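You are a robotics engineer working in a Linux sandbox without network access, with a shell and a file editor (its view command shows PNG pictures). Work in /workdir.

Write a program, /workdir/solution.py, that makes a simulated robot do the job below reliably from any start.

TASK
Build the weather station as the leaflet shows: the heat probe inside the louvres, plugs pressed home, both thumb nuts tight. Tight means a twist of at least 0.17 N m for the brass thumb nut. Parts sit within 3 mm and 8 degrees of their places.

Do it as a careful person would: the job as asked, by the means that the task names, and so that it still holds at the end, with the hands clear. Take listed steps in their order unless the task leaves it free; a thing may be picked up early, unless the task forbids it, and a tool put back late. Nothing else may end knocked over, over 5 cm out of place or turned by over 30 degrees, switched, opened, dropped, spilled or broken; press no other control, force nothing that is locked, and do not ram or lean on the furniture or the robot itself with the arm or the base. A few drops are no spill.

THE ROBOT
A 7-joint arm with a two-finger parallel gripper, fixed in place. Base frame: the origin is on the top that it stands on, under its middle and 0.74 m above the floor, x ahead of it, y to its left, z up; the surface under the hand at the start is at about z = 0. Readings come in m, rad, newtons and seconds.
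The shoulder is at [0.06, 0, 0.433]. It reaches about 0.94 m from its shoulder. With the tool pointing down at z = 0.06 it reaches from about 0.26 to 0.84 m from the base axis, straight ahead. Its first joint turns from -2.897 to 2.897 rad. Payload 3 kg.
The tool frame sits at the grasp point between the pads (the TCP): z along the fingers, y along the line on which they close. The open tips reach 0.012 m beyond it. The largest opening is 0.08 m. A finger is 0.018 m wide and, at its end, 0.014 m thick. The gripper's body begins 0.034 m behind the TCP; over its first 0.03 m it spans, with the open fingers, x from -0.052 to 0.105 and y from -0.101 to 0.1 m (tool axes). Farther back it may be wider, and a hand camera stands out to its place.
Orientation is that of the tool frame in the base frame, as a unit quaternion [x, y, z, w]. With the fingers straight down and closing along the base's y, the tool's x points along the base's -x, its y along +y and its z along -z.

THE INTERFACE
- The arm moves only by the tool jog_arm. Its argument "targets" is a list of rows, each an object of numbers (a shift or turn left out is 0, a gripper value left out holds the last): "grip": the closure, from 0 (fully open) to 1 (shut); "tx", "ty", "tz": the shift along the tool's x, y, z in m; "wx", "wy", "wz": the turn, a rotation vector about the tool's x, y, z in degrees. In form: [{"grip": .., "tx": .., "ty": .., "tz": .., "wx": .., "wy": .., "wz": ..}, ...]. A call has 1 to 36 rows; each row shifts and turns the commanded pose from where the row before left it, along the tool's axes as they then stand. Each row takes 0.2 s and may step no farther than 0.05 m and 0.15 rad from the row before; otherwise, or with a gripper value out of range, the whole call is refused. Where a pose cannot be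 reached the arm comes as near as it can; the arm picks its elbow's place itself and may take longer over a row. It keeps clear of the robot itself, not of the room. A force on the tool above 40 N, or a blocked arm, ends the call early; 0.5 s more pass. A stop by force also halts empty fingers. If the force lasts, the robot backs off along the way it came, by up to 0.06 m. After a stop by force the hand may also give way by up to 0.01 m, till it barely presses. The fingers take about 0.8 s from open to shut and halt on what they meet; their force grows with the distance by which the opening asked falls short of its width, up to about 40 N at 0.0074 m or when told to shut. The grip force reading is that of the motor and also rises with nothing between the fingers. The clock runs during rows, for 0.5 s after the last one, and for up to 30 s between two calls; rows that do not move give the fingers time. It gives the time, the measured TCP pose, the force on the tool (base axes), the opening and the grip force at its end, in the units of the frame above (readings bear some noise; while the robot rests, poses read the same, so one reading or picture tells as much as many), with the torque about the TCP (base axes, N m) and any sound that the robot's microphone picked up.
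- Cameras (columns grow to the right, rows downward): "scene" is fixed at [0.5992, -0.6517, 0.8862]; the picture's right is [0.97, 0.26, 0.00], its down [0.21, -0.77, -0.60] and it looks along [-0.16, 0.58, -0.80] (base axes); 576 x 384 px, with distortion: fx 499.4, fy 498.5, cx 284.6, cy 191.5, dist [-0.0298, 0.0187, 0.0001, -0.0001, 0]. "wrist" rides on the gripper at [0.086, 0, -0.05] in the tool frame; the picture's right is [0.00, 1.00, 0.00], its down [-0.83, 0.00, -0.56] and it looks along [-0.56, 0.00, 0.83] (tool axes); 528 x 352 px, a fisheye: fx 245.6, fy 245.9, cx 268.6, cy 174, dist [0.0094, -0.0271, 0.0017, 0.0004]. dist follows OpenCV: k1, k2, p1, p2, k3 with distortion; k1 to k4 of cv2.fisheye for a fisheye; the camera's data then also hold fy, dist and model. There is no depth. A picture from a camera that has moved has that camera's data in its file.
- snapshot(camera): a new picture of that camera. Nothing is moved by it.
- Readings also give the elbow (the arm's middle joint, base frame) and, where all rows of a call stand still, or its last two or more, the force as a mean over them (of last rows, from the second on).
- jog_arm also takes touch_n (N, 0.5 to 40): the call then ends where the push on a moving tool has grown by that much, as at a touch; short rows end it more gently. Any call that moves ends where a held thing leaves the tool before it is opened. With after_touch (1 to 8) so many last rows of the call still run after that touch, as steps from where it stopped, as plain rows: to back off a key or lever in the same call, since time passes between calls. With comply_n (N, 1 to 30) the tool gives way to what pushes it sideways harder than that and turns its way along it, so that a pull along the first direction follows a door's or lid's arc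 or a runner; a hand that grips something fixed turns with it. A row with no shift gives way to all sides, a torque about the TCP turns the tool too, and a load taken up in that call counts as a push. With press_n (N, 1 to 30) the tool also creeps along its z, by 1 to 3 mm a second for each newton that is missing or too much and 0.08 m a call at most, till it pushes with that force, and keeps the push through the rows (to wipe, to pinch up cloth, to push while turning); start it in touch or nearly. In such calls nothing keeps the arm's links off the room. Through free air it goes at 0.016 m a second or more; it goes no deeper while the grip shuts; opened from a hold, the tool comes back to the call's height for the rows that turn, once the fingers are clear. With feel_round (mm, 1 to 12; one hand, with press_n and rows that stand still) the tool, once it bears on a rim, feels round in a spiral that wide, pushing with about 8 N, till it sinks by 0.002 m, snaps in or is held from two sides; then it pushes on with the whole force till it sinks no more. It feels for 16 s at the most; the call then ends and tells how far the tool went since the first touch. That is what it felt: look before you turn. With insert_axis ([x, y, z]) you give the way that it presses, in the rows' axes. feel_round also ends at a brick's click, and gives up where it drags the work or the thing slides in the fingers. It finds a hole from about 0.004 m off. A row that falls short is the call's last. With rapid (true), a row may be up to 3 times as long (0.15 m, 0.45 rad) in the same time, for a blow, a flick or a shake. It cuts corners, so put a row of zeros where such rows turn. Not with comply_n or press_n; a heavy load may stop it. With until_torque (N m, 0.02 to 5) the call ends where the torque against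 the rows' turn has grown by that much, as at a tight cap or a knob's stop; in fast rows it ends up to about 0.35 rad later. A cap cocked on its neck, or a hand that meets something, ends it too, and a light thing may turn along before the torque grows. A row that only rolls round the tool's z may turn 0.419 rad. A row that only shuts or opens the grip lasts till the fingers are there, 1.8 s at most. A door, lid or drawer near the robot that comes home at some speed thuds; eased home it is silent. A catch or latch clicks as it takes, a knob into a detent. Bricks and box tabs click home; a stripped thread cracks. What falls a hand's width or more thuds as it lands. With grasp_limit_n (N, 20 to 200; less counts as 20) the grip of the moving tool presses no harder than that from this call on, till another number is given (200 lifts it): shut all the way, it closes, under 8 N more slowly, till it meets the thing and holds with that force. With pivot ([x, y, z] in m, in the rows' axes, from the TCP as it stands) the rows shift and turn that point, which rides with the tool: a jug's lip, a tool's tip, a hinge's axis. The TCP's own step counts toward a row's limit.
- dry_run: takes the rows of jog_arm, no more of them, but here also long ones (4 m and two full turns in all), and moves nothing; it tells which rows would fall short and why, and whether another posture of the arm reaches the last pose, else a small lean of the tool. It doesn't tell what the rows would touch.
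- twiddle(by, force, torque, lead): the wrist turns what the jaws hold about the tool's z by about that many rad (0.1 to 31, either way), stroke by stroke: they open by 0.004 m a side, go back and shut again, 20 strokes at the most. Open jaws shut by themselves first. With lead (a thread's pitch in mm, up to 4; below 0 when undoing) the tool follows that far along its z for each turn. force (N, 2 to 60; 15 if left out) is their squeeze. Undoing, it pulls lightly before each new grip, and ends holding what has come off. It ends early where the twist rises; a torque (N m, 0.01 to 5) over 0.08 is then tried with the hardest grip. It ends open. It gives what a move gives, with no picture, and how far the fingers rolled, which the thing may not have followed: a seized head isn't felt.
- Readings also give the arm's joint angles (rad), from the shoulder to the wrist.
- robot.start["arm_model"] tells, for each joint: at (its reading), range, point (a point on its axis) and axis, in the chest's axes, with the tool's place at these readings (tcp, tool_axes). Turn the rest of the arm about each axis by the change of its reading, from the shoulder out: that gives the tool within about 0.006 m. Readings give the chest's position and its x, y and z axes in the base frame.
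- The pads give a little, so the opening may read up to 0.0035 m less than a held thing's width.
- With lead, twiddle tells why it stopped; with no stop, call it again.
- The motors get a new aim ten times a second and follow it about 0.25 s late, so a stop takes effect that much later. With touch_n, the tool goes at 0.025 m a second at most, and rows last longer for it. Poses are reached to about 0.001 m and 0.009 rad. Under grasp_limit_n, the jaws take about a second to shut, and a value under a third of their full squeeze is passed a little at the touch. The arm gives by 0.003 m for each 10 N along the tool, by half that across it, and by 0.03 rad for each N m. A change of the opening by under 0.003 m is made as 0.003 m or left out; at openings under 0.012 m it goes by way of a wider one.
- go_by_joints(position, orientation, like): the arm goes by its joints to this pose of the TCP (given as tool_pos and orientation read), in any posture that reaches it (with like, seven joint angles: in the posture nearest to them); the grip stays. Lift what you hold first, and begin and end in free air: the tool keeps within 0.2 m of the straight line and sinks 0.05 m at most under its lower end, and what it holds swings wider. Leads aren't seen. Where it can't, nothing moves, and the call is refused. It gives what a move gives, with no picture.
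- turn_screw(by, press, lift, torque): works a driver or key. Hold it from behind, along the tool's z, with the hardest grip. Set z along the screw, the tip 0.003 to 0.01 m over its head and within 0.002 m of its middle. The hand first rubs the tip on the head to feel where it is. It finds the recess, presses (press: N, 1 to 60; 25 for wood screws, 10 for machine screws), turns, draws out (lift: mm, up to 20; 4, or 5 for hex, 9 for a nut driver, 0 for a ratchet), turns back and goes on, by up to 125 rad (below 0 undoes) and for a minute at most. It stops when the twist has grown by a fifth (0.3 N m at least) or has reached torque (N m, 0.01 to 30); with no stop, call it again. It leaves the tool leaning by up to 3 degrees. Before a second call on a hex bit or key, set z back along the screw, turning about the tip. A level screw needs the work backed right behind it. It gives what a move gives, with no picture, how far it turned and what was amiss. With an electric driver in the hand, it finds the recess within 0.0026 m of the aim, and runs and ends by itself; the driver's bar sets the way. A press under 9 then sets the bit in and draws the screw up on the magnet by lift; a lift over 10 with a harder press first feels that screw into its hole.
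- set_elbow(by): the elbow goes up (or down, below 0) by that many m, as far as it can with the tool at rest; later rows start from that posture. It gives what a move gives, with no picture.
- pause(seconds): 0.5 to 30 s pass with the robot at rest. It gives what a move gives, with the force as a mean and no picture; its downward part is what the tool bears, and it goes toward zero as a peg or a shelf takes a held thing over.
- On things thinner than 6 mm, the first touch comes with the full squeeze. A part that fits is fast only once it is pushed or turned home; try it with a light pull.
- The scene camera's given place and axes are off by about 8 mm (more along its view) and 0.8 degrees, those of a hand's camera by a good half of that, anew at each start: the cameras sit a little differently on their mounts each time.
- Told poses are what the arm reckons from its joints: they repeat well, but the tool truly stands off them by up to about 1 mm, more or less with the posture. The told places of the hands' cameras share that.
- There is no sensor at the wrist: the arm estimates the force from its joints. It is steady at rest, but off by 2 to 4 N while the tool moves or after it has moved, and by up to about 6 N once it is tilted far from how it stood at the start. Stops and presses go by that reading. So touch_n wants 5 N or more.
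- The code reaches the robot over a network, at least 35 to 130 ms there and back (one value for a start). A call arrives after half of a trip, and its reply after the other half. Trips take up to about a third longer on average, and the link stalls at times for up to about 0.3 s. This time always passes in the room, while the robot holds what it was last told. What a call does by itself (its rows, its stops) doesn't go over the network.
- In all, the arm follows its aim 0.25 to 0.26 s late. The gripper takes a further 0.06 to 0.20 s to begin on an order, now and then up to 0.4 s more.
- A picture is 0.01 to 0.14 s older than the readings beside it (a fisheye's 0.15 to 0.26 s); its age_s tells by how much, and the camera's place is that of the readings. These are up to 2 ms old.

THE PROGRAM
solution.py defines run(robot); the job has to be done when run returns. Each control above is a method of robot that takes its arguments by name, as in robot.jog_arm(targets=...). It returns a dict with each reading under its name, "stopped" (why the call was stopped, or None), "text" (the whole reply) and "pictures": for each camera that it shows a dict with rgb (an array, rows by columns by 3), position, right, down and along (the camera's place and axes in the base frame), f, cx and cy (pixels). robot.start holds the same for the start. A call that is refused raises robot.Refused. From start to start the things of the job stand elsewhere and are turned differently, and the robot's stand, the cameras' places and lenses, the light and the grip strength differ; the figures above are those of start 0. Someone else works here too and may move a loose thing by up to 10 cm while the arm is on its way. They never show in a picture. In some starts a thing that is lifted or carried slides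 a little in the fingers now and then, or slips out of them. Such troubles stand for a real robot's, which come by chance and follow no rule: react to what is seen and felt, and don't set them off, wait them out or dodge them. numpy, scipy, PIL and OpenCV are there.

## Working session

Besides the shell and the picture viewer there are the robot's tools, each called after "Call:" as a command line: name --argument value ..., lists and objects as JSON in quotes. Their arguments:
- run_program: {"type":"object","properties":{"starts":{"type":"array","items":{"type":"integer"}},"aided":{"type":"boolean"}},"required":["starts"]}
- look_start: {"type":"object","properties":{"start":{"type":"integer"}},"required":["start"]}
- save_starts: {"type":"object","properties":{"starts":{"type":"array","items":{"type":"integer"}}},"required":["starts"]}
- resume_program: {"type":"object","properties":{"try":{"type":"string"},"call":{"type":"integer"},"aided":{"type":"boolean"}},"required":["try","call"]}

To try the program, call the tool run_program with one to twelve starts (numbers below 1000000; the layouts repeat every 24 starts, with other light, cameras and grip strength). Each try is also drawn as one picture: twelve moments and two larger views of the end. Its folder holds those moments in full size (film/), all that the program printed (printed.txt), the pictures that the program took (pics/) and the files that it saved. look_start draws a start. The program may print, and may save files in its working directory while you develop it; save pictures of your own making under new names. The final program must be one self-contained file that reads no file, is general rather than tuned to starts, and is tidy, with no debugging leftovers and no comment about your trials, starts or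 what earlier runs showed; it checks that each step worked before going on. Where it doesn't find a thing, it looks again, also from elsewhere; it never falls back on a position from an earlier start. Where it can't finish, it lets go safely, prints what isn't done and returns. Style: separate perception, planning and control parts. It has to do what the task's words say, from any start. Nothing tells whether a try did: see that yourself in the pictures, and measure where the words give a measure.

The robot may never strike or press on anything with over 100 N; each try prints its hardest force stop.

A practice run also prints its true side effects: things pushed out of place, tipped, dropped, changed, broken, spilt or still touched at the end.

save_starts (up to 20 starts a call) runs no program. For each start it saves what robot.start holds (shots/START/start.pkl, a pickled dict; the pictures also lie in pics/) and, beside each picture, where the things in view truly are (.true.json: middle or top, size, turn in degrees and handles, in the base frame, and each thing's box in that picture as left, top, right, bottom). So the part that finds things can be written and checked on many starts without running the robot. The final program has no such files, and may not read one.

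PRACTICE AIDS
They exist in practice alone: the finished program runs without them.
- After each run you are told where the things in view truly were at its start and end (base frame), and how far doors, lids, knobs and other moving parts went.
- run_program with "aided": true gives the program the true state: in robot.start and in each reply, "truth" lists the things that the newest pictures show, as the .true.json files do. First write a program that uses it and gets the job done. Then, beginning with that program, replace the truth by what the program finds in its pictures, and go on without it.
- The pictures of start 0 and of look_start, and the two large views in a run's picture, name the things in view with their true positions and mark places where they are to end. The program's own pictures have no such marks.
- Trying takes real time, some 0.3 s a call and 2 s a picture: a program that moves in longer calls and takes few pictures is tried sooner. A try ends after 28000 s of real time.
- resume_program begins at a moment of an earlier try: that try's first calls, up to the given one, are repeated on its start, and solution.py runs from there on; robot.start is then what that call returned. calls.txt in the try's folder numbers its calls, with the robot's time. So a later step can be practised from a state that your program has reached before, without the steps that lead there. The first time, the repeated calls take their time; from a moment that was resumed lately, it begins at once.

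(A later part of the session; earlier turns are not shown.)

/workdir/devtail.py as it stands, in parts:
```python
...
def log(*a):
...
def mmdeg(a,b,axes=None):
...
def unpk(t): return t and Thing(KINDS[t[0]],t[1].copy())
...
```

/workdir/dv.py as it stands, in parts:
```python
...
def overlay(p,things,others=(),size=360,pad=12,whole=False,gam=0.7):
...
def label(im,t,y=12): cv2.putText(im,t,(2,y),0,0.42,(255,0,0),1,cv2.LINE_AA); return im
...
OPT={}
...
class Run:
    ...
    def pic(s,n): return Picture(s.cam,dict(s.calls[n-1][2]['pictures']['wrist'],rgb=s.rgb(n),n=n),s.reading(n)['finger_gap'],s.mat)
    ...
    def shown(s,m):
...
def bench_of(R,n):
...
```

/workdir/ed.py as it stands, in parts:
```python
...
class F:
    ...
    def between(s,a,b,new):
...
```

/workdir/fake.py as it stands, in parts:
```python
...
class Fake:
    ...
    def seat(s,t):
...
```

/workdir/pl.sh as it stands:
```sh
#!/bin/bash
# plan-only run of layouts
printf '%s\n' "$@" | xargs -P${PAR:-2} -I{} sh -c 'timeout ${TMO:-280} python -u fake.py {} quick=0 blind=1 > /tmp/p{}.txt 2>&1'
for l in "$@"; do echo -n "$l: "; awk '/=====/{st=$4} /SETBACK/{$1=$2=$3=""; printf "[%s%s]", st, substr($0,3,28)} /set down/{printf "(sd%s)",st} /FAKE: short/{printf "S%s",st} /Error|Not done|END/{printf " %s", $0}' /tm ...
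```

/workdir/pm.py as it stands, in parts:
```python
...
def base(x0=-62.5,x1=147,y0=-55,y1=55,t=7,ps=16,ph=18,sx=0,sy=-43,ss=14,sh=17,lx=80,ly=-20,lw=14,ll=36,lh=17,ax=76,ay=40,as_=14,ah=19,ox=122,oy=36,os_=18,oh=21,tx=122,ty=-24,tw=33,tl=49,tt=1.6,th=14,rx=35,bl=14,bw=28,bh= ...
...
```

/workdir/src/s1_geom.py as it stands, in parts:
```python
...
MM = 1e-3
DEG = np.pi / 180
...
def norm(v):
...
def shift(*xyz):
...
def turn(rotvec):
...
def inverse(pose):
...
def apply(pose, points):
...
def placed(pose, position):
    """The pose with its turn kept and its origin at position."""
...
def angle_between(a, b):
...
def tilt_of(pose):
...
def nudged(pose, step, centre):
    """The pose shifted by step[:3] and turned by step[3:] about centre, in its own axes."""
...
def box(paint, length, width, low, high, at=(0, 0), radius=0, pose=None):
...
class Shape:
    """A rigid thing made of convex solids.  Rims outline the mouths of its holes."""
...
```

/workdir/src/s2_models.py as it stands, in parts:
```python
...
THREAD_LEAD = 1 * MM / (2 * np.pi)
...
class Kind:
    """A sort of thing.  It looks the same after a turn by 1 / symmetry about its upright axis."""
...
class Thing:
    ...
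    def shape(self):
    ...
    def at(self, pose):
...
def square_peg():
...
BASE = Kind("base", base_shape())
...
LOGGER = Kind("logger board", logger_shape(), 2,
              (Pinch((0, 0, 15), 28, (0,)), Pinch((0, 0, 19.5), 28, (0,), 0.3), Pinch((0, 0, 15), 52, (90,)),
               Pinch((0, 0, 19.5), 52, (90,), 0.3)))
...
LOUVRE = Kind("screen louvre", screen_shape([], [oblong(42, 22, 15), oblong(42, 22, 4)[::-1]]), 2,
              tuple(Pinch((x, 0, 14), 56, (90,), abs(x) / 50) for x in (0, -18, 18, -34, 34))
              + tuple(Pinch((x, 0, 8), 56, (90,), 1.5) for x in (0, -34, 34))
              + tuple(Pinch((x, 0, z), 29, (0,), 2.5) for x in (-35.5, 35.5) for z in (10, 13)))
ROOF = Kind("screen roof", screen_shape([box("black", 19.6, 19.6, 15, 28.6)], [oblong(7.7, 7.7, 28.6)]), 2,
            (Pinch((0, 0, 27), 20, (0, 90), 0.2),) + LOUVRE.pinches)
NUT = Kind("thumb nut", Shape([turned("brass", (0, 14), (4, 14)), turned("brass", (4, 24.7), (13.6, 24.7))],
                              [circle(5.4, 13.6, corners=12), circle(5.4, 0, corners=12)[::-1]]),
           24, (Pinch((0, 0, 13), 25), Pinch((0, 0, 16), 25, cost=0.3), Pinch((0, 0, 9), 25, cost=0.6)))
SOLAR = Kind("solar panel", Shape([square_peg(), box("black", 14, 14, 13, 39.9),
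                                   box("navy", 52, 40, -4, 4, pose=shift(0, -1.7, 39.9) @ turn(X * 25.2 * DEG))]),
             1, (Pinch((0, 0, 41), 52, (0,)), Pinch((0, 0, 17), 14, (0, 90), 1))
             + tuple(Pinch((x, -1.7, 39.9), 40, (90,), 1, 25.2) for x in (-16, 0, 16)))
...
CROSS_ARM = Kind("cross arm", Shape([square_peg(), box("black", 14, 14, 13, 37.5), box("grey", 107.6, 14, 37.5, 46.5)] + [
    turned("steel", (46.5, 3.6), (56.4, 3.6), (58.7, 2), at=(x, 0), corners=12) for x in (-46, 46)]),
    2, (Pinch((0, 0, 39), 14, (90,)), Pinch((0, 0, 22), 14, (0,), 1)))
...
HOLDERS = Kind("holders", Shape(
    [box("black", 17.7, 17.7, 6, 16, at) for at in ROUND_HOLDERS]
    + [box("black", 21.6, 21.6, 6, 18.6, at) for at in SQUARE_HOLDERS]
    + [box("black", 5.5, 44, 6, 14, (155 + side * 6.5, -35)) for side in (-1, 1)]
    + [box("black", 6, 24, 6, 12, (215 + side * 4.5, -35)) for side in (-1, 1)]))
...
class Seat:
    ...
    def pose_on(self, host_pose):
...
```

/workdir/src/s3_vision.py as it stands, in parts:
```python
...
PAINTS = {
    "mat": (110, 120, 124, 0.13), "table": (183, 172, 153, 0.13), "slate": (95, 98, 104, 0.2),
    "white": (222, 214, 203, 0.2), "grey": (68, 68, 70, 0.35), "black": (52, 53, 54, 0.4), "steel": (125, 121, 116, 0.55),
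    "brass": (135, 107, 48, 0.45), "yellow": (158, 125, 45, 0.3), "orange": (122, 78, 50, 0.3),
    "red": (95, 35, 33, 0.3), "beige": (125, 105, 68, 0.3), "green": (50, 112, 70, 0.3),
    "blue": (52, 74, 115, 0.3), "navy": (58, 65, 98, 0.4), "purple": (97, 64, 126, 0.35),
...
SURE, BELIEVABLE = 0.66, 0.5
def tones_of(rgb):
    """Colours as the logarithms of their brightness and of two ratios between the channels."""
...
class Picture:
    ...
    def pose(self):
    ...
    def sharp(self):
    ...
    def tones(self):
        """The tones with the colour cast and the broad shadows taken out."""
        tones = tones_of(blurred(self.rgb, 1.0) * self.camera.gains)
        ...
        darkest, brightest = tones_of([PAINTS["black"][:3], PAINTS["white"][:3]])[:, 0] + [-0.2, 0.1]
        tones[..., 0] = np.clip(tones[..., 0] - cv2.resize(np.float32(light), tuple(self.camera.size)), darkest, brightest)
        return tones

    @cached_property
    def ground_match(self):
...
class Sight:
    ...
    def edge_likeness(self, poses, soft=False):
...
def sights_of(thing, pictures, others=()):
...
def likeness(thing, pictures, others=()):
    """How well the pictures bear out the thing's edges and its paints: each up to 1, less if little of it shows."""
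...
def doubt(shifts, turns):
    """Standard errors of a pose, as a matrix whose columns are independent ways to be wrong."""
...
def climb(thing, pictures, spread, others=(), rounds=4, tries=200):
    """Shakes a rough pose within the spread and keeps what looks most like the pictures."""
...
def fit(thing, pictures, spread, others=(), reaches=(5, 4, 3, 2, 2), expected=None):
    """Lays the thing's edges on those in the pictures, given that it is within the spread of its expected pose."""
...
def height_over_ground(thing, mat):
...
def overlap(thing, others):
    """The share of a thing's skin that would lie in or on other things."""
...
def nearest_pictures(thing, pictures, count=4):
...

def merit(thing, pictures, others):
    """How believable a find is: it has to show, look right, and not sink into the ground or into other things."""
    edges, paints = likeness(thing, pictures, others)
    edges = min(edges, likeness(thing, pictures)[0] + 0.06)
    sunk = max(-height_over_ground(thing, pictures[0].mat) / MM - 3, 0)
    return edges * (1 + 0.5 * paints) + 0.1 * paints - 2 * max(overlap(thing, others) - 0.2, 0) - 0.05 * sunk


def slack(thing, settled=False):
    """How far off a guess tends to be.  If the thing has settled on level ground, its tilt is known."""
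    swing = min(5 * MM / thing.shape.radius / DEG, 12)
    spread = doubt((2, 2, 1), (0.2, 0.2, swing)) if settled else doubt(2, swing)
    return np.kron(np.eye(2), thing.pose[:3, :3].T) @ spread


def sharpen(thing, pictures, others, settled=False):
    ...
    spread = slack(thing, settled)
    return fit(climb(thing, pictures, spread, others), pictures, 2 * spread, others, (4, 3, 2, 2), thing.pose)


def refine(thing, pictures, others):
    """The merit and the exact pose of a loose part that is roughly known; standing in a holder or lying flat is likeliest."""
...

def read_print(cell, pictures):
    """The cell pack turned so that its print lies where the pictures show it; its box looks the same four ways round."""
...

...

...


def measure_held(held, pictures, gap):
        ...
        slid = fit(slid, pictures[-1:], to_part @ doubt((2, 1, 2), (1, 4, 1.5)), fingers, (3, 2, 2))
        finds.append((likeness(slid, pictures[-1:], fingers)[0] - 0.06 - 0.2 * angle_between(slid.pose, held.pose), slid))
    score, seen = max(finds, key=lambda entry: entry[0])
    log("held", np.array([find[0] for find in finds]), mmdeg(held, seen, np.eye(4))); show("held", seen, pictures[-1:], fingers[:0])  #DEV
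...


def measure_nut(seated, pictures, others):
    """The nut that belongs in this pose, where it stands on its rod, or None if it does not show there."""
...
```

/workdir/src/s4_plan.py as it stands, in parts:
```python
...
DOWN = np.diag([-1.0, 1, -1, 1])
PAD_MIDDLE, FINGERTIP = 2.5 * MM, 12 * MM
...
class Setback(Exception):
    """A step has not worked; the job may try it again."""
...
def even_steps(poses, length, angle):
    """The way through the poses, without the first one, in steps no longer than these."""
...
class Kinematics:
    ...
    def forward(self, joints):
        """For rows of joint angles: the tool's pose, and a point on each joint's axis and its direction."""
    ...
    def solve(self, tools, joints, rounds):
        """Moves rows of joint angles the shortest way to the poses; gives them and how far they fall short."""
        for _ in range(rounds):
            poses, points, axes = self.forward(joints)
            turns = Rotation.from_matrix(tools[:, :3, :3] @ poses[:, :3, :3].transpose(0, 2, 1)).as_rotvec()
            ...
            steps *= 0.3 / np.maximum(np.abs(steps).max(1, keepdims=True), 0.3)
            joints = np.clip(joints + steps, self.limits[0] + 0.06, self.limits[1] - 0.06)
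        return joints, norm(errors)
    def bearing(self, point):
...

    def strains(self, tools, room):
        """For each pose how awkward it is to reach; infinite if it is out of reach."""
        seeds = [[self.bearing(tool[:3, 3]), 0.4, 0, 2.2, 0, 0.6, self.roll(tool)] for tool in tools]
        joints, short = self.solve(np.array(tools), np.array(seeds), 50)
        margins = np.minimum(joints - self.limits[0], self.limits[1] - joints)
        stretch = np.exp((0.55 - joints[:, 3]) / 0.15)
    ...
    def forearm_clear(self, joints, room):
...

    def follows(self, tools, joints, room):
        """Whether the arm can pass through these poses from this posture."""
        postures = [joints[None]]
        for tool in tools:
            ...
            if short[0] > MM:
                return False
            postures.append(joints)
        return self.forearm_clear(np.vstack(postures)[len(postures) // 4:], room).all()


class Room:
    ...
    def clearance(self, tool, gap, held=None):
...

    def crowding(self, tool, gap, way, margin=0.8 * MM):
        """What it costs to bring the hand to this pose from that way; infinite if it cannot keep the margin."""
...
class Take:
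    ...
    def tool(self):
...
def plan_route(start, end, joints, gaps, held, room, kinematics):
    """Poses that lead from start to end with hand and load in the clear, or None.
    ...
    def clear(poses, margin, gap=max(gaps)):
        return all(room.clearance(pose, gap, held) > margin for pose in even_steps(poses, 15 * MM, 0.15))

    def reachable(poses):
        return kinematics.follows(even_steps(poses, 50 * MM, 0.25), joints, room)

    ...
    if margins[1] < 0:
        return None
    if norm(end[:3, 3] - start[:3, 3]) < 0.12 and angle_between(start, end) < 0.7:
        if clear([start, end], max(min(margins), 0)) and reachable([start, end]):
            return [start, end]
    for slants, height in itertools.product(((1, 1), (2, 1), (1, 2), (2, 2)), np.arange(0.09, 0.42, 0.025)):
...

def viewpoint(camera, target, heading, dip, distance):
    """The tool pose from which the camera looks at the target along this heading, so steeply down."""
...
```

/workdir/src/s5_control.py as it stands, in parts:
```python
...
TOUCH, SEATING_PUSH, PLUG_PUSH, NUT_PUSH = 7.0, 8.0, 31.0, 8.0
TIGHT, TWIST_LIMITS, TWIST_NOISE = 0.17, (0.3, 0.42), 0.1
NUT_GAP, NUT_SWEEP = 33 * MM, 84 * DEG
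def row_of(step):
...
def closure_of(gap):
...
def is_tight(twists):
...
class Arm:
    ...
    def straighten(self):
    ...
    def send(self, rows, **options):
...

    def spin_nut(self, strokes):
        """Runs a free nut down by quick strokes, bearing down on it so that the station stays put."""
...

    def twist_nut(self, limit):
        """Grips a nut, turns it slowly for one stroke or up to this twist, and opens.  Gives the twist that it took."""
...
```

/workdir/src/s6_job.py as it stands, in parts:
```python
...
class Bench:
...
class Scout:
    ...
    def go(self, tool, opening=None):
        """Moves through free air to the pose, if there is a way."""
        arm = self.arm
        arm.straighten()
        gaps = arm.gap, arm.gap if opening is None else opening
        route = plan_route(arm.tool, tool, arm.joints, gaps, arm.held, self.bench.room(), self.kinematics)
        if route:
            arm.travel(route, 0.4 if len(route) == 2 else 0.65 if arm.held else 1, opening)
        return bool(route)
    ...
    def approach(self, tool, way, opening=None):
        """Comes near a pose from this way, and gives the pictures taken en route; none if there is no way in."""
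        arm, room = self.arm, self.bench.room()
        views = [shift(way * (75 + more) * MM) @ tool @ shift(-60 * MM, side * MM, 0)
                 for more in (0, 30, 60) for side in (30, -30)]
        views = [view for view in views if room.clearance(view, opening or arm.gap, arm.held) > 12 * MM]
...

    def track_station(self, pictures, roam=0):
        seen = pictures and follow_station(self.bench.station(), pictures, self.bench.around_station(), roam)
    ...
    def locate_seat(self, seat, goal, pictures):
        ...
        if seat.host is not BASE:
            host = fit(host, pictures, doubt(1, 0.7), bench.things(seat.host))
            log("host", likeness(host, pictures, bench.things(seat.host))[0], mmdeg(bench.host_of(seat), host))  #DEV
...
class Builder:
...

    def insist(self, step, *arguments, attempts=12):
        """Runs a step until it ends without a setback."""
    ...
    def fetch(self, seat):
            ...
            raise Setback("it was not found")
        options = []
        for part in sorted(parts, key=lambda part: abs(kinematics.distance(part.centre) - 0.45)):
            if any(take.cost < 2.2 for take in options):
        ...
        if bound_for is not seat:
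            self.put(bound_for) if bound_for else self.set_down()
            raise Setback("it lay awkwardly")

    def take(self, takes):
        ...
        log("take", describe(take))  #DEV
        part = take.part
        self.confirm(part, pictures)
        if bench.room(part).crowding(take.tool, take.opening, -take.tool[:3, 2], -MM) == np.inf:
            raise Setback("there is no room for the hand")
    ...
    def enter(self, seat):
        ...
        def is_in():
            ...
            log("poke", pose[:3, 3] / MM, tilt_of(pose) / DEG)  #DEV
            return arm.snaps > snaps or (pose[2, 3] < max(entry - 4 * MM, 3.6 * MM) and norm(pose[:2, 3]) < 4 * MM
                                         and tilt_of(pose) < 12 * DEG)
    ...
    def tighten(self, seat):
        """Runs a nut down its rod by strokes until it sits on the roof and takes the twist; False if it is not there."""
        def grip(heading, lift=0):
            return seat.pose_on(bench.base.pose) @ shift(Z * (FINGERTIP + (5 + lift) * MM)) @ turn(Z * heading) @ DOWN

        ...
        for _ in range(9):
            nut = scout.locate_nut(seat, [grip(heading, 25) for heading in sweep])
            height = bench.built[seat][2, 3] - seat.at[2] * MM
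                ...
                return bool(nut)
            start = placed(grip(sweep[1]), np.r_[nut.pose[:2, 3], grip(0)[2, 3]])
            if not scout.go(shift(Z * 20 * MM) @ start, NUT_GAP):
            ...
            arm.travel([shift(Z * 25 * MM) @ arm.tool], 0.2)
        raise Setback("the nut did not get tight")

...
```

View /workdir/v/a.png

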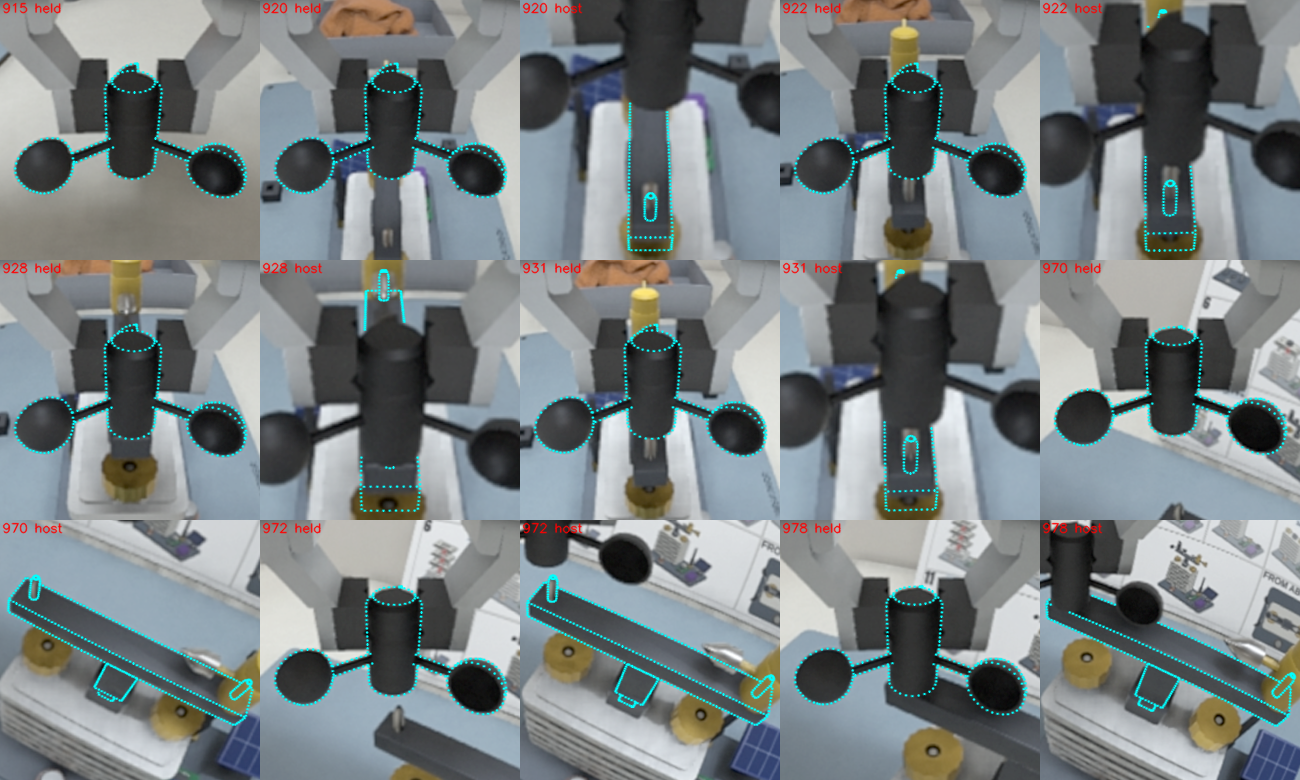

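```bash
cd /workdir && grep -h poke runs/018_start23/log.txt | head -6; cat ed.py; cat > e6.py <<'E'
from ed import F
with F(2) as r:
    r('''SOLAR = Kind("solar panel", Shape([square_peg(), box("black", 14, 14, 13, 39.9),
                                   box("navy", 52, 40, -4, 4, pose=shift(0, -1.7, 39.9) @ turn(X * 25.2 * DEG))]),
''','''PANEL = shift(0, -1.7, 39.9) @ turn(X * 25.2 * DEG)
SOLAR = Kind("solar panel", Shape([square_peg(), box("black", 14, 14, 13, 39.9), box("navy", 52, 40, -4, 4, pose=PANEL)]),
''')
    r('''NUT = Kind("thumb nut"''','''LOOKALIKES = {LOUVRE: ROOF, ROOF: LOUVRE}
NUT = Kind("thumb nut"''')
with F(3) as r:
    r('''darkest, brightest)
        return tones
''','''darkest, brightest)
        tones[self.sharp.min(-1) > 235] = tones_of(PAINTS["white"][:3])
        return tones
''')
    r('''"""The tones with the colour cast and the broad shadows taken out."""''','''"""The tones with the colour cast and the broad shadows taken out.  What is overexposed counts as white."""''')
    r.between('def merit(','def slack(','''def merit(thing, pictures, others):
    """How believable a find is: it has to show, look right, and not sink into the ground or into other things.

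    Louvres and roof may take on the table's colour, and each has to match better than the other would in its place.
    """
    edges, paints = likeness(thing, pictures, others)
    faults = 2 * max(overlap(thing, others) - 0.2, 0) + 0.05 * max(-height_over_ground(thing, pictures[0].mat) / MM - 3, 0)
    if thing.kind in LOOKALIKES:
        lead = likeness(Thing(LOOKALIKES[thing.kind], thing.pose), pictures, others) - (edges, paints)
        faults, paints = faults + np.clip(lead @ (15, 4), 0, 0.7), max(paints, 0.3)
    return min(edges, likeness(thing, pictures)[0] + 0.06) * (1 + 0.5 * paints) + 0.1 * paints - faults


''')
    r('''    return fit(climb(thing, pictures, spread, others), pictures, 2 * spread, others, (4, 3, 2, 2), thing.pose)
''','''    seen = fit(climb(thing, pictures, spread, others), pictures, 2 * spread, others, (4, 3, 2, 2), thing.pose)
    return read_post(seen, pictures, others) if thing.kind is SOLAR and not settled else seen
''')
    r('''def read_print(''','''def read_post(panel, pictures, others):
    """The solar panel turned so that its post points where the pictures show it; its face looks the same two ways round."""
    def evidence(thing):
        return sum(sight.length * (sight.edge_likeness(thing.pose[None])[0] - 0.2) for sight in sights_of(thing, pictures, others))

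    flipped = panel.at(nudged(panel.pose, np.r_[0 * X, np.pi * PANEL[:3, 2]], PANEL[:3, 3] * MM))
    if OPT.get("post"): print("post", round(evidence(flipped) - evidence(panel), 1), end=" ")  #DEV
    return flipped if evidence(flipped) > evidence(panel) + 4 else panel


def read_print(''')
    r('''        finds.append((likeness(slid, pictures[-1:], fingers)[0] - 0.06 - 0.2 * angle_between(slid.pose, held.pose), slid))
''','''        score = likeness(slid, pictures[-1:], fingers)[0]
        finds.append((min(score, 1.6 * score - 0.36) - 0.06 - 0.2 * angle_between(slid.pose, held.pose), slid))
''')
    r('''def measure_nut(''','''def measure_host(host, pictures, others):
    """The exact pose of a thing that bears a seat, which may be some mm from where it is thought to be."""
    slid = climb(host, pictures, doubt((3, 3, 0.5), (0.01, 0.01, 1)), others, rounds=5, tries=400)
    finds = [fit(guess, pictures, doubt(1, 0.7), others) for guess in (host, slid)]
    return finds[np.argmax([likeness(seen, pictures, others)[0] for seen in finds] - np.array([0, 0.04]))]


def measure_nut(''')
with F(4) as r:
    r('''        """Moves rows of joint angles the shortest way to the poses; gives them and how far they fall short."""
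''','''        """Moves rows of joint angles the shortest way to the poses; gives them and how far they fall short."""
        low, high = np.clip(joints, *(self.limits[0] + [[0], [0.06]])), np.clip(joints, *(self.limits[1] - [[0.06], [0]]))
''')
    r('np.clip(joints + steps, self.limits[0] + 0.06, self.limits[1] - 0.06)','np.clip(joints + steps, low, high)')
    r('''    def strains(self, tools, room):
        """For each pose how awkward it is to reach; infinite if it is out of reach."""
        seeds = [[self.bearing(tool[:3, 3]), 0.4, 0, 2.2, 0, 0.6, self.roll(tool)] for tool in tools]
        joints, short = self.solve(np.array(tools), np.array(seeds), 50)
''','''    def postures(self, tools):
        """The natural joint angles for these poses, and how far they fall short."""
        seeds = [[self.bearing(tool[:3, 3]), 0.4, 0, 2.2, 0, 0.6, self.roll(tool)] for tool in tools]
        return self.solve(np.array(tools), np.clip(seeds, *(self.limits + [[0.06], [-0.06]])), 50)

    def is_cramped(self, joints):
        """Whether a joint is near its end, or the wrist has folded over."""
        return np.abs(joints - self.limits).min() < 0.2 or (abs(joints[4]) > 1.2 and joints[5] < 0.2)

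    def strains(self, tools, room):
        """For each pose how awkward it is to reach; infinite if it is out of reach."""
        joints, short = self.postures(tools)
''')
    r('''    def follows(self, tools, joints, room):
        """Whether the arm can pass through these poses from this posture."""
''','''    def follow(self, tools, joints, room):
        """The posture in which the arm ends if it passes through these poses from this posture, or None if it cannot."""
''')
    r('''                return False
            postures.append(joints)
        return self.forearm_clear(np.vstack(postures)[len(postures) // 4:], room).all()
''','''                return None
            postures.append(joints)
        return joints[0] if self.forearm_clear(np.vstack(postures)[len(postures) // 4:], room).all() else None
''')
    r('''        return kinematics.follows(even_steps(poses, 50 * MM, 0.25), joints, room)''','''        return kinematics.follow(even_steps(poses, 50 * MM, 0.25), joints, room) is not None''')
    r('''        return all(room.clearance(pose, gap, held) > margin for pose in even_steps(poses, 15 * MM, 0.15))
''','''        return room.lets_through(poses, gap, held, margin)
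''')
    r('''    def crowding(self''','''    def lets_through(self, tools, gap, held, margin):
        return all(self.clearance(tool, gap, held) > margin for tool in even_steps(tools, 15 * MM, 0.15))

    def crowding(self''')
    r('''def viewpoint(''','''def plan_escape(start, joints, gap, held, room, kinematics):
    """Poses along which the joints turn evenly from a cramped posture to an easy one, or None."""
    margin = min(room.clearance(start, gap, held) - MM, 6 * MM)
    for swing, height, distance, roll in itertools.product((0, 0.5, -0.5), (0.28, 0.4, 0.2), (0.42, 0.34, 0.55), (0, 1)):
        over = shift(kinematics.shoulder * [1, 1, 0]) @ turn(Z * (kinematics.bearing(start[:3, 3]) + swing))
        end = over @ shift(distance, 0, height) @ turn(-Z * roll * kinematics.roll(start, joints)) @ DOWN
        way = kinematics.forward(np.linspace(joints, kinematics.postures([end])[0][0], 16))[0]
        way = list(way @ inverse(way[0]) @ start)
        posture = kinematics.follow(way[1:], joints, room)
        if posture is not None and not kinematics.is_cramped(posture) and room.lets_through(way, gap, held, margin):
            return way[1:]
    return None


def viewpoint(''')
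with F(5) as r:
    r.between('    def spin_nut(','    def twist_nut(','''    def wind_back(self, start):
        """Takes the open fingers back to where a stroke starts; they rise first, as a stroke leaves them low."""
        self.travel([placed(self.tool, start[:3, 3] + Z * MM), start])

    def spin_nut(self, strokes):
        """Runs a free nut down by up to three quick strokes, bearing down on it so that the station stays put."""
        angles = np.array([0.28, 0.28, 0.28, 0.15, 0.01]) * NUT_SWEEP
        rows = [row for gap, sense in ((0, 1), (NUT_GAP, -1))
                for row in [{"grip": closure_of(gap)}] + [row_of(turn(Z * sense * angle)) for angle in angles]]
        self.send(rows * strokes, press_n=NUT_PUSH)
        if self.gap < NUT_GAP - 2 * MM:
            self.let_go(NUT_GAP)

''')
with F(6) as r:
    r('''        route = plan_route(arm.tool, tool, arm.joints, gaps, arm.held, self.bench.room(), self.kinematics)
        if route:
''','''        route = plan_route(arm.tool, tool, arm.joints, gaps, arm.held, room, self.kinematics)
        if not route and self.kinematics.is_cramped(arm.joints):
            escape = plan_escape(arm.tool, arm.joints, arm.gap, arm.held, room, self.kinematics)
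            log("escape", bool(escape), arm.joints)  #DEV
            if escape:
                arm.travel(escape, 0.65)
                route = plan_route(arm.tool, tool, arm.joints, gaps, arm.held, room, self.kinematics)
        if route:
''')
    r('''        arm = self.arm
        arm.straighten()
''','''        arm, room = self.arm, self.bench.room()
        arm.straighten()
''')
    r('host = fit(host, pictures, doubt(1, 0.7), bench.things(seat.host))','host = measure_host(host, pictures, bench.things(seat.host))')
    r('norm(pose[:2, 3]) < 4 * MM','norm(pose[:2, 3]) < 7 * MM')
    r('attempts=12','attempts=18')
    r('''            self.put(bound_for) if bound_for else self.set_down()
''','''            if bound_for:
                self.put(bound_for)
            else:
                self.set_down()
''')
    r.between('            start = placed(grip(sweep[1])','        raise Setback("the nut did not get tight")','''            strokes = min(int((height - 0.6 * MM) / THREAD_LEAD / NUT_SWEEP) // 3 * 3, 15)
            lift = np.clip(height - strokes * NUT_SWEEP * THREAD_LEAD, 0, 3 * MM) * (strokes > 0)
            start = placed(grip(sweep[1]), np.r_[nut.pose[:2, 3], grip(0, lift)[2, 3]])
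            if not scout.go(shift(Z * 20 * MM) @ start, NUT_GAP):
                raise Setback("there is no way to the nut")
            arm.travel([start], 0.12)
            for number in range(strokes // 3 if strokes > 0 else 7):
                if number:
                    arm.wind_back(start)
                if strokes > 0:
                    arm.spin_nut(3)
                else:
                    twists.append(arm.twist_nut(TWIST_LIMITS[bool(twists) and twists[-1] > TIGHT]))
                if is_tight(twists):
                    break
            arm.travel([shift(Z * 25 * MM) @ arm.tool], 0.2)
''')
    r('''        def grip(heading, lift=0):
            return seat.pose_on(bench.base.pose) @ shift(Z * (FINGERTIP + (5 + lift) * MM)) @ turn(Z * heading) @ DOWN''','''        def grip(heading, lift=0):
            return seat.pose_on(bench.base.pose) @ shift(Z * (FINGERTIP + 6 * MM + lift)) @ turn(Z * heading) @ DOWN''')
    r('grip(heading, 25)','grip(heading, 25 * MM)')
E
python e6.py && python build.py && cat > t60.py <<'E'
import dv
from dv import *
dv.OPT['post']=1
for n,s in ((19,100),(19,105),(19,115),(19,120),(19,104),(18,23),(18,19)):
    R=Run(n,s); b=bench_of(R,30); P=[R.pic(k) for k in R.shots if k<=26][2:]; t=[t for t in b.loose if t.kind is SOLAR][0]
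    print('\n',s,'tilt',round(tilt_of(t.pose)/DEG),end=' '); read_post(t,nearest_pictures(t,P),b.things(t))
    for m in R.shows:
        if m[2] in('AB','search') and m[3] and unpk(m[3]).kind is SOLAR:
            t,Q,o,_=R.shown(m); print('|',m[1],end=' '); read_post(t,Q,o)
print()
for n,s in ((19,100),(19,105)):
    R=Run(n,s)
    for m in R.shows:
        if m[2]=='host' and unpk(m[6]).kind in(HOLDERS,CROSS_ARM,LOGGER):
            t,Q,o,h=R.shown(m); h0=Thing(HOLDERS,R.mat.pose) if h.kind is HOLDERS else h; g=measure_host(h0,Q,o); a,c=likeness(h,Q,o)[0],likeness(g,Q,o)[0]
            if abs(a-c)>.03: print(m[1],h.kind.name[:4],f'{a:.2f}>{c:.2f}',mmdeg(h0,g)[[0,1,2,5]],end=' | ')
E
python t60.py | sed 's/post //g'
```

```text
49 119s poke [-0.64 -0.39 10.81] 0.11
50 128s poke [-5.49 -1.82 -0.76] 0.34
51 128s poke [-5.87 -1.96 1.57] 1.08
52 130s poke [-6.04 -2.11 1.57] 1.08
154 342s poke [-0.26 -0.04 5.44] 0.35
155 344s poke [-0.21 -0.22 -1.26] 0.38
import glob
class F:
    def __init__(s,k): s.f=glob.glob(f'/workdir/src/s{k}*.py')[0] if isinstance(k,int) else k; s.s=open(s.f).read()
    def __enter__(s): return s
    def __call__(s,a,b):
        assert s.s.count(a)==1,(s.s.count(a),a); s.s=s.s.replace(a,b)
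    def between(s,a,b,new):
        "replace from start of a up to (not including) b"
        assert s.s.count(a)==1,(s.s.count(a),a); i=s.s.index(a); j=s.s.index(b,i+1) if b else len(s.s); s.s=s.s[:i]+new+s.s[j:]
    def __exit__(s,e,*a):
        if not e: open(s.f,'w').write(s.s)
2560 lines

 100 tilt 40 -19.3 | 630 0.0 | 633 0.0 | 662 -72.6 | 672 7.4 | 675 -4.9 | 705 -7.9 | 711 78.9 | 717 -122.7 | 727 -64.0 | 730 -83.3 | 744 -72.6 | 750 -89.8 | 754 -38.5 | 757 -138.2 | 813 -4.4 | 816 -3.5 
 105 tilt 60 -64.7 | 736 -44.0 | 739 -160.3 | 766 -23.2 | 769 -22.8 
 115 tilt 0 -69.9 | 740 -52.0 | 743 -51.7 
 120 tilt 0 -45.1 | 656 -52.3 | 659 -50.8 
 104 tilt 0 -20.6 | 606 -16.7 | 609 -17.7 
 23 tilt 54 -72.0 | 1004 -79.1 | 1007 -75.9 
 19 tilt 0 -91.1 | 927 -26.9 | 930 -27.2 
784 hold 0.29>0.40 [ 1.4 -0.5 -2.2  1.3] | 1050 hold 0.32>0.74 [ 5.4 -0.6  0.8  0.1] | 1052 hold 0.35>0.74 [ 5.4 -0.6  0.7  0.1] | 1058 hold 0.33>0.79 [ 5.5 -0.7  0.2  0.2] | 1061 hold 0.36>0.74 [ 5.4 -0.8  0.5  0.2] | 1096 hold 0.34>0.73 [ 5.4 -0.4  0.8  0.2] | 1098 hold 0.34>0.76 [ 5.4 -0.5  0.9  0.2] | 1104 hold 0.36>0.72 [ 5.5 -0.5  0.4  0.2] | 1107 hold 0.34>0.76 [ 5.3 -0.6  0.7  0.2] | 1113 hold 0.31>0.75 [ 5.2 -0.6  0.3  0.2] | 1116 hold 0.35>0.76 [ 5.3 -0.5  0.8  0.2] | 1122 hold 0.40>0.79 [ 5.5 -0.4  0.7  0.2] | 1125 hold 0.34>0.75 [ 5.4 -0.7  0.6  0.2] | 1175 hold 0.32>0.73 [ 5.1 -0.5  0.8  0.2] | 1177 hold 0.32>0.74 [ 5.2 -0.6  1.1  0.2] | 1183 hold 0.37>0.78 [ 5.7 -0.7  0.7  0.2] | 1186 hold 0.31>0.76 [ 5.8 -0.5  1.3  0.2] | 1192 hold 0.38>0.74 [ 5.5 -0.9  0.4  0.2] | 1195 hold 0.34>0.77 [ 5.5 -0.7  1.   0.2] | 1201 hold 0.36>0.76 [ 5.7 -0.6  0.4  0.2] | 1204 hold 0.34>0.75 [ 5.5 -0.7  0.8  0.2] | 1210 hold 0.35>0.78 [ 5.7 -0.9  0.9  0.2] | 1213 hold 0.31>0.76 [ 5.9 -0.9  1.1  0.1] | 1263 hold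 0.33>0.76 [ 5.5 -0.8  0.4  0.1] | 1265 hold 0.35>0.77 [ 5.5 -0.8  0.5  0.1] | 1271 hold 0.35>0.79 [ 5.6 -0.9  0.2  0.2] | 1274 hold 0.38>0.77 [ 5.4 -0.7  0.7  0.2] | 749 hold 0.54>0.66 [ 2.  -0.1  1.2  0.1] | 751 hold 0.52>0.68 [ 2.  -0.1  1.4  0. ] | 895 cros 0.45>0.49 [-0.8  0.4 -1.6  0. ] | 920 cros 0.56>0.64 [ 3.   0.   0.4 -0.1] | 922 cros 0.50>0.65 [ 3.8  0.2  1.5 -0. ] | 928 cros 0.33>0.46 [ 5.4 -0.   0.4 -0. ] | 931 cros 0.27>0.51 [5.1 2.1 0.4 2.3] | 937 cros 0.33>0.45 [ 6.  -0.1 -0.1  0.1] | 940 cros 0.31>0.49 [4.9 1.8 0.4 2. ] | 946 cros 0.31>0.44 [ 6.9 -0.1 -0.5 -0. ] | 949 cros 0.35>0.49 [5.2 1.3 0.  1.3] | 955 cros 0.23>0.37 [ 6.4 -0.1  0.1  0.1] | 958 cros 0.34>0.45 [5.1 0.8 0.8 0.9] | 964 cros 0.29>0.38 [ 8.3 -0.  -0.3  0. ] | 
```

```bash
cd /workdir && python - <<'E'
from ed import F
with F(3) as r:
    r('''    seen = fit(climb(thing, pictures, spread, others), pictures, 2 * spread, others, (4, 3, 2, 2), thing.pose)
    return read_post(seen, pictures, others) if thing.kind is SOLAR and not settled else seen
''','''    seen = fit(climb(thing, pictures, spread, others), pictures, 2 * spread, others, (4, 3, 2, 2), thing.pose)
    return read_post(seen, pictures, others) if thing.kind is SOLAR and not settled else seen
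''')
    r('''PANEL[:3, 3] * MM))
''','''PANEL[:3, 3] * MM))
    flipped = fit(climb(flipped, pictures, doubt(2, 10), others, rounds=6, tries=600), pictures, doubt(2, 5), others)
''')
with F(6) as r:
    r('''            return arm.snaps > snaps or (pose[2, 3] < max(entry - 4 * MM, 3.6 * MM) and norm(pose[:2, 3]) < 7 * MM
                                         and tilt_of(pose) < 12 * DEG)''','''            centred = norm(pose[:2, 3]) < (5 if seat.host is BASE else 7) * MM and tilt_of(pose) < 12 * DEG
            return arm.snaps > snaps or (centred and pose[2, 3] < max(entry - 4 * MM, 3.6 * MM))''')
    r.s=r.s.replace('centred = norm','in_line = norm').replace('(centred and pose','(in_line and pose')
E
cat > t61.py <<'E'
import dv
from dv import *
dv.OPT['post']=1; ims=[]
for n,s in ((19,100),(19,105),(19,104),(18,23)):
    R=Run(n,s); b=bench_of(R,30); P=[R.pic(k) for k in R.shots if k<=26][2:]; t=[t for t in b.loose if t.kind is SOLAR][0]
    Q=nearest_pictures(t,P); print('\n',s,'tilt',round(tilt_of(t.pose)/DEG),end=' '); g=read_post(t,Q,b.things(t)); print(f'{merit(t,Q,b.things(t)):.2f} {merit(g,Q,b.things(t)):.2f}',end=' ')
    if s==100: ims+=[overlay(p,[g],size=240,pad=20) for p in Q]
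    for m in R.shows:
        if m[2] in('AB','search') and m[3] and unpk(m[3]).kind is SOLAR:
            t,Q,o,_=R.shown(m); print('|',m[1],end=' '); g=read_post(t,Q,o); print(f'{merit(t,Q,o):.2f} {merit(g,Q,o):.2f}',end=' ')
            if s==100 and m[1]<712: ims.append(label(overlay(Q[0],[g],size=240,pad=20),str(m[1])))
grid(ims,5)
E
python t61.py | sed 's/post //g'
```

```text
 100 tilt 40 -15.3 0.96 0.96 | 630 -2.7 1.05 1.05 | 633 38.1 1.02 0.99 | 662 248.7 0.62 0.96 | 672 30.0 1.12 1.03 | 675 -7.9 1.16 1.16 | 705 426.6 0.23 0.96 | 711 80.7 0.86 0.91 | 717 -126.0 0.89 0.89 | 727 -64.2 0.91 0.91 | 730 -83.4 0.92 0.92 | 744 -71.5 1.00 1.00 | 750 -90.5 1.01 1.01 | 754 5.2 1.10 0.32 | 757 -134.1 0.99 0.99 | 813 -0.7 1.17 1.17 | 816 9.5 1.13 1.14 
 105 tilt 60 -62.2 0.90 0.90 | 736 -38.5 1.09 1.09 | 739 -148.7 1.05 1.05 | 766 -23.9 1.07 1.07 | 769 -16.5 1.13 1.13 
 104 tilt 0 -19.1 0.89 0.89 | 606 -16.3 1.16 1.16 | 609 -17.6 1.18 1.18 
 23 tilt 54 -68.6 0.87 0.87 | 1004 -94.6 1.01 1.01 | 1007 -89.6 1.00 1.00 
```

View /workdir/v/a.png

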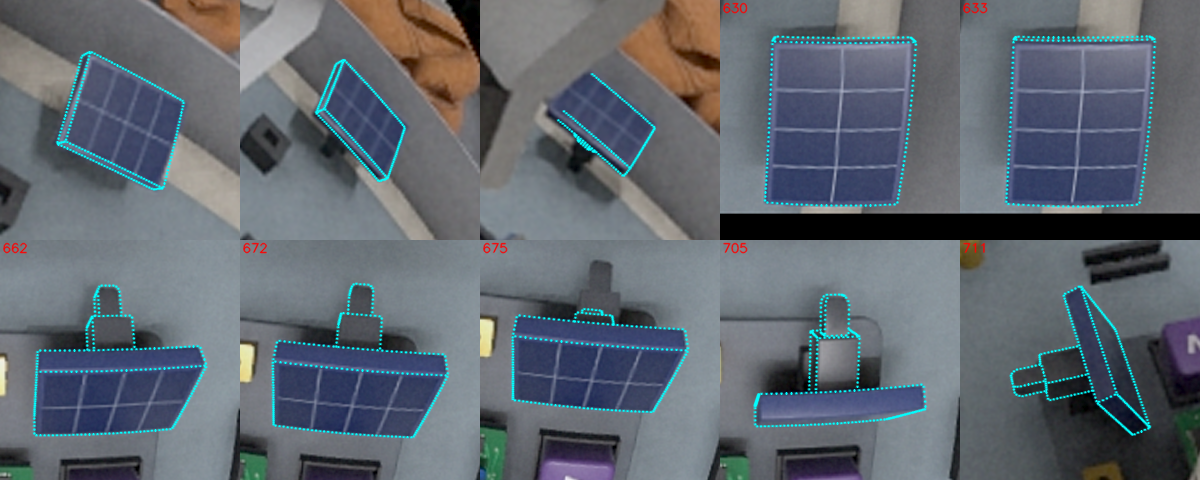

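```bash
cd /workdir && python - <<'E'
from ed import F
with F(2) as r:
    r('''SOLAR = Kind("solar panel", Shape([square_peg(), box("black", 14, 14, 13, 39.9), box("navy", 52, 40, -4, 4, pose=PANEL)]),
''','''SOLAR_POST = Kind("solar post", Shape([square_peg(), box("black", 14, 14, 13, 39.9)]))
SOLAR_FACE = Kind("solar face", Shape([box("navy", 52, 40, -4, 4, pose=PANEL)]))
SOLAR = Kind("solar panel", Shape([*SOLAR_POST.shape.solids, *SOLAR_FACE.shape.solids]),
''')
with F(3) as r:
    r('''        return sum(sight.length * (sight.edge_likeness(thing.pose[None])[0] - 0.2) for sight in sights_of(thing, pictures, others))
''','''        sights = sights_of(Thing(SOLAR_POST, thing.pose), pictures, [Thing(SOLAR_FACE, thing.pose), *others])
        post = sum(sight.length * (sight.edge_likeness(thing.pose[None])[0] - 0.15) for sight in sights)
        if OPT.get("post"): print(f"({post:.0f} h{height_over_ground(thing, pictures[0].mat) / MM:.0f})", end="")  #DEV
        return post + 150 * merit(thing, pictures, others)
''')
    r('''    if OPT.get("post"): print("post", round(evidence(flipped) - evidence(panel), 1), end=" ")  #DEV
    return flipped if evidence(flipped) > evidence(panel) + 4 else panel''','''    return flipped if evidence(flipped) > evidence(panel) + 8 else panel''')
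with F(6) as r:
    r('''        part = take.part
        self.confirm(part, pictures)
''','''        part = take.part
        self.confirm(part, pictures)
''')
    r('''        options = []
        for part in sorted(''','''        if seat.kind is SOLAR and tilt_of(parts[0].pose) > 8 * DEG:
            self.scout.inspect_panel(parts[0])
        options = []
        for part in sorted(''')
    r('''    def track_station(''','''    def inspect_panel(self, panel):
        """Looks under a lying solar panel from low angles, since its face hides the post from above."""
        pictures = self.look(panel.centre, (-80, 42, 0.18), (0, 42, 0.18), (80, 42, 0.18))
        score, seen = refine(panel, pictures, self.bench.things(panel)) if pictures else (0, None)
        log("panel", score, seen and mmdeg(panel, seen))  #DEV
        if score > BELIEVABLE:
            panel.pose = seen.pose

    def track_station(''')
E
python t61.py
```

```text
 100 tilt 40 (-1 h-1)(0 h11)0.96 0.96 | 630 (0 h-1)(0 h16)1.05 1.05 | 633 (0 h-1)(0 h16)1.02 1.02 | 662 (35 h17)(9 h2)0.62 0.96 | 672 (27 h16)(11 h-2)1.12 1.12 | 675 (23 h17)(9 h-2)1.16 1.16 | 705 (100 h13)(0 h8)0.23 0.96 | 711 (81 h11)(-6 h-0)0.86 0.91 | 717 (-14 h-0)(122 h11)0.89 0.89 | 727 (-10 h1)(94 h12)0.91 0.91 | 730 (-11 h1)(119 h12)0.92 0.92 | 744 (-16 h-22)(60 h-2)1.00 1.00 | 750 (-18 h-22)(86 h-2)1.01 1.01 | 754 (10 h-20)(72 h-1)1.10 1.10 | 757 (1 h-20)(154 h-0)0.99 0.99 | 813 (0 h12)(0 h1)1.17 1.17 | 816 (0 h10)(0 h0)1.13 1.13 
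 105 tilt 60 (-25 h-2)(39 h-2)0.90 0.90 | 736 (-21 h-1)(17 h-1)1.09 1.09 | 739 (-56 h-1)(75 h-1)1.05 1.05 | 766 (-13 h12)(0 h1)1.07 1.07 | 769 (-15 h11)(0 h0)1.13 1.13 
 104 tilt 0 (1 h12)(8 h-1)0.89 0.89 | 606 (-12 h10)(0 h-1)1.16 1.16 | 609 (-12 h10)(0 h-2)1.18 1.18 
 23 tilt 54 (-39 h-3)(11 h-3)0.87 0.87 | 1004 (-47 h-0)(21 h-0)1.01 1.01 | 1007 (-45 h0)(21 h0)1.00 1.00 
```

```bash
cd /workdir && python - <<'E'
from ed import F
with F(3) as r:
    r('''        if OPT.get("post"): print(f"({post:.0f} h{height_over_ground(thing, pictures[0].mat) / MM:.0f})", end="")  #DEV
        return post + 150 * merit(thing, pictures, others)
''','''        gap = min([height_over_ground(thing, pictures[0].mat)]
                  + [other.shape.distance(apply(inverse(other.pose) @ thing.pose, thing.shape.cloud)).min() for other in others])
        if OPT.get("post"): print(f"({post:.0f} h{gap / MM:.0f})", end="")  #DEV
        return post + 150 * min(merit(thing, pictures, others), 0.8) - 3 * max(abs(gap) / MM - 2, 0)
''')
    r('''"""The solar panel turned so that its post points where the pictures show it; its face looks the same two ways round."""''','''"""The solar panel turned so that its post shows and bears on something; its face looks the same two ways round."""''')
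E
python t61.py | head -2; sed -n '/^def calibrate/,/^def in_view/p' src/s3_vision.py; cat t35.py; python build.py; (PAR=2 ./pl.sh 7 17)
```

```text
 100 tilt 40 (-1 h-1)(0 h11)0.96 0.85 | 630 (0 h-1)(0 h15)1.05 1.06 | 633 (0 h-1)(0 h15)1.02 0.99 | 662 (35 h0)(9 h-7)0.62 0.96 | 672 (27 h0)(11 h-6)1.12 1.03 | 675 (23 h1)(9 h-7)1.16 1.07 | 705 (100 h0)(0 h-6)0.23 0.96 | 711 (81 h-2)(-6 h-5)0.86 0.91 | 717 (-14 h-5)(122 h-2)0.89 0.89 | 727 (-10 h-5)(94 h0)0.91 0.91 | 730 (-11 h-5)(119 h-0)0.92 0.92 | 744 (-16 h-22)(60 h-2)1.00 1.00 | 750 (-18 h-22)(86 h-2)1.01 1.01 | 754 (10 h-20)(72 h-1)1.10 1.10 | 757 (1 h-20)(154 h-0)0.99 0.99 | 813 (0 h5)(0 h-6)1.17 1.17 | 816 (0 h3)(0 h-6)1.13 1.14 
def calibrate(camera, base, pictures):
    """Corrects the camera's mount so that all pictures agree about the open fingers and the base; gives the base.

    The base is first fitted to each picture alone.  Then the mount, the base's pose and a small
    error of the arm for each picture are chosen to explain those fits.
    """
    def record(thing, picture):
        root = np.linalg.cholesky(Sight(thing, picture).equations(2)[0] + np.eye(6)).T
        return picture.tool, inverse(picture.pose) @ thing.pose, root

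    def residuals(values):
        mount_step, base_step, *tool_steps = values.reshape(-1, 6)
        mount, pose = nudged(camera.told_mount, mount_step, 0 * X), nudged(base.pose, base_step, centre)
        misses = [root @ step_between(nudged(tool, step, 0 * X) @ mount @ seen, pose, centre)
                  for (tool, seen, root), step in zip(records, tool_steps)]
        return np.concatenate(misses + [pads_root @ step_between(mount @ pads_seen, np.eye(4), OPEN_PADS.shape.centre),
                                        values / sigmas])

    from_hand, pads = [picture.in_hand() for picture in pictures], Thing(OPEN_PADS, np.eye(4))
    pads = fit(climb(pads, from_hand, doubt(5, 0.3), rounds=6, tries=400), from_hand, doubt(5, 0.6))
    _, pads_seen, pads_root = record(pads, from_hand[0])
    camera.mount, records, centre = shift(pads.shape.centre - pads.centre) @ camera.mount, [], base.shape.centre
    for picture in pictures:
        if in_view(base, picture) > 0.8:
            alone = fit(climb(base, [picture], doubt(4, 0.7), rounds=5), [picture], doubt(8, 2))
            if likeness(alone, [picture])[0] > 0.35:
                records.append(record(alone, picture))
    sigmas = np.concatenate([doubt(5, 0.6).diagonal(), doubt((20, 20, 1), (0.15, 0.15, 5)).diagonal()]
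                            + [doubt(0.35, 0.04).diagonal()] * len(records))
    steps = least_squares(residuals, 0 * sigmas, x_scale=sigmas, loss="soft_l1", f_scale=2).x
    camera.mount = nudged(camera.told_mount, steps[:6], 0 * X)
    return base.at(nudged(base.pose, steps[6:12], centre)) if len(records) > 3 else None


def in_view(thing, picture):
from dv import *
import resource
rss=lambda: resource.getrusage(0).ru_maxrss//1024
print(rss(),time.process_time())
R=Run(17,5); b=bench_of(R,25)
P=[R.pic(n) for n in R.shots if 3<n<=25]
class A: camera=R.cam; kinematics=None
s=Scout(A); s.bench=b; s.hunt=lambda *a:print('hunt')
base=calibrate(R.cam,b.base,P); print('calib',rss(),time.process_time())
P=[p.renewed(b.mat) for p in P]
B=s.ballot(P,b.mat.pose@shift(0,-.07,0),(.48,.37)); print('ballot',rss(),time.process_time()); del B
s.take_stock(P); print(rss(),time.process_time())
print({k:(v.dtype,v.nbytes//1000) for k,v in P[0].__dict__.items() if hasattr(v,'nbytes')},len(P[0].paint_maps),P[0].paint_map('red').dtype)
for k in (SNIFFER,PROBE,NUT): grasps_of(k); print(rss(),time.process_time())
2577 lines
7:  432 756s END real 157 cpu 153

17: (sd2)[2 it lay awkwardly](sd3)[3 it lay awkwardly](sd4)[4 it lay awkwardly](sd9)[9 it lay awkwardly] 497 903s END real 191 cpu 188
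```

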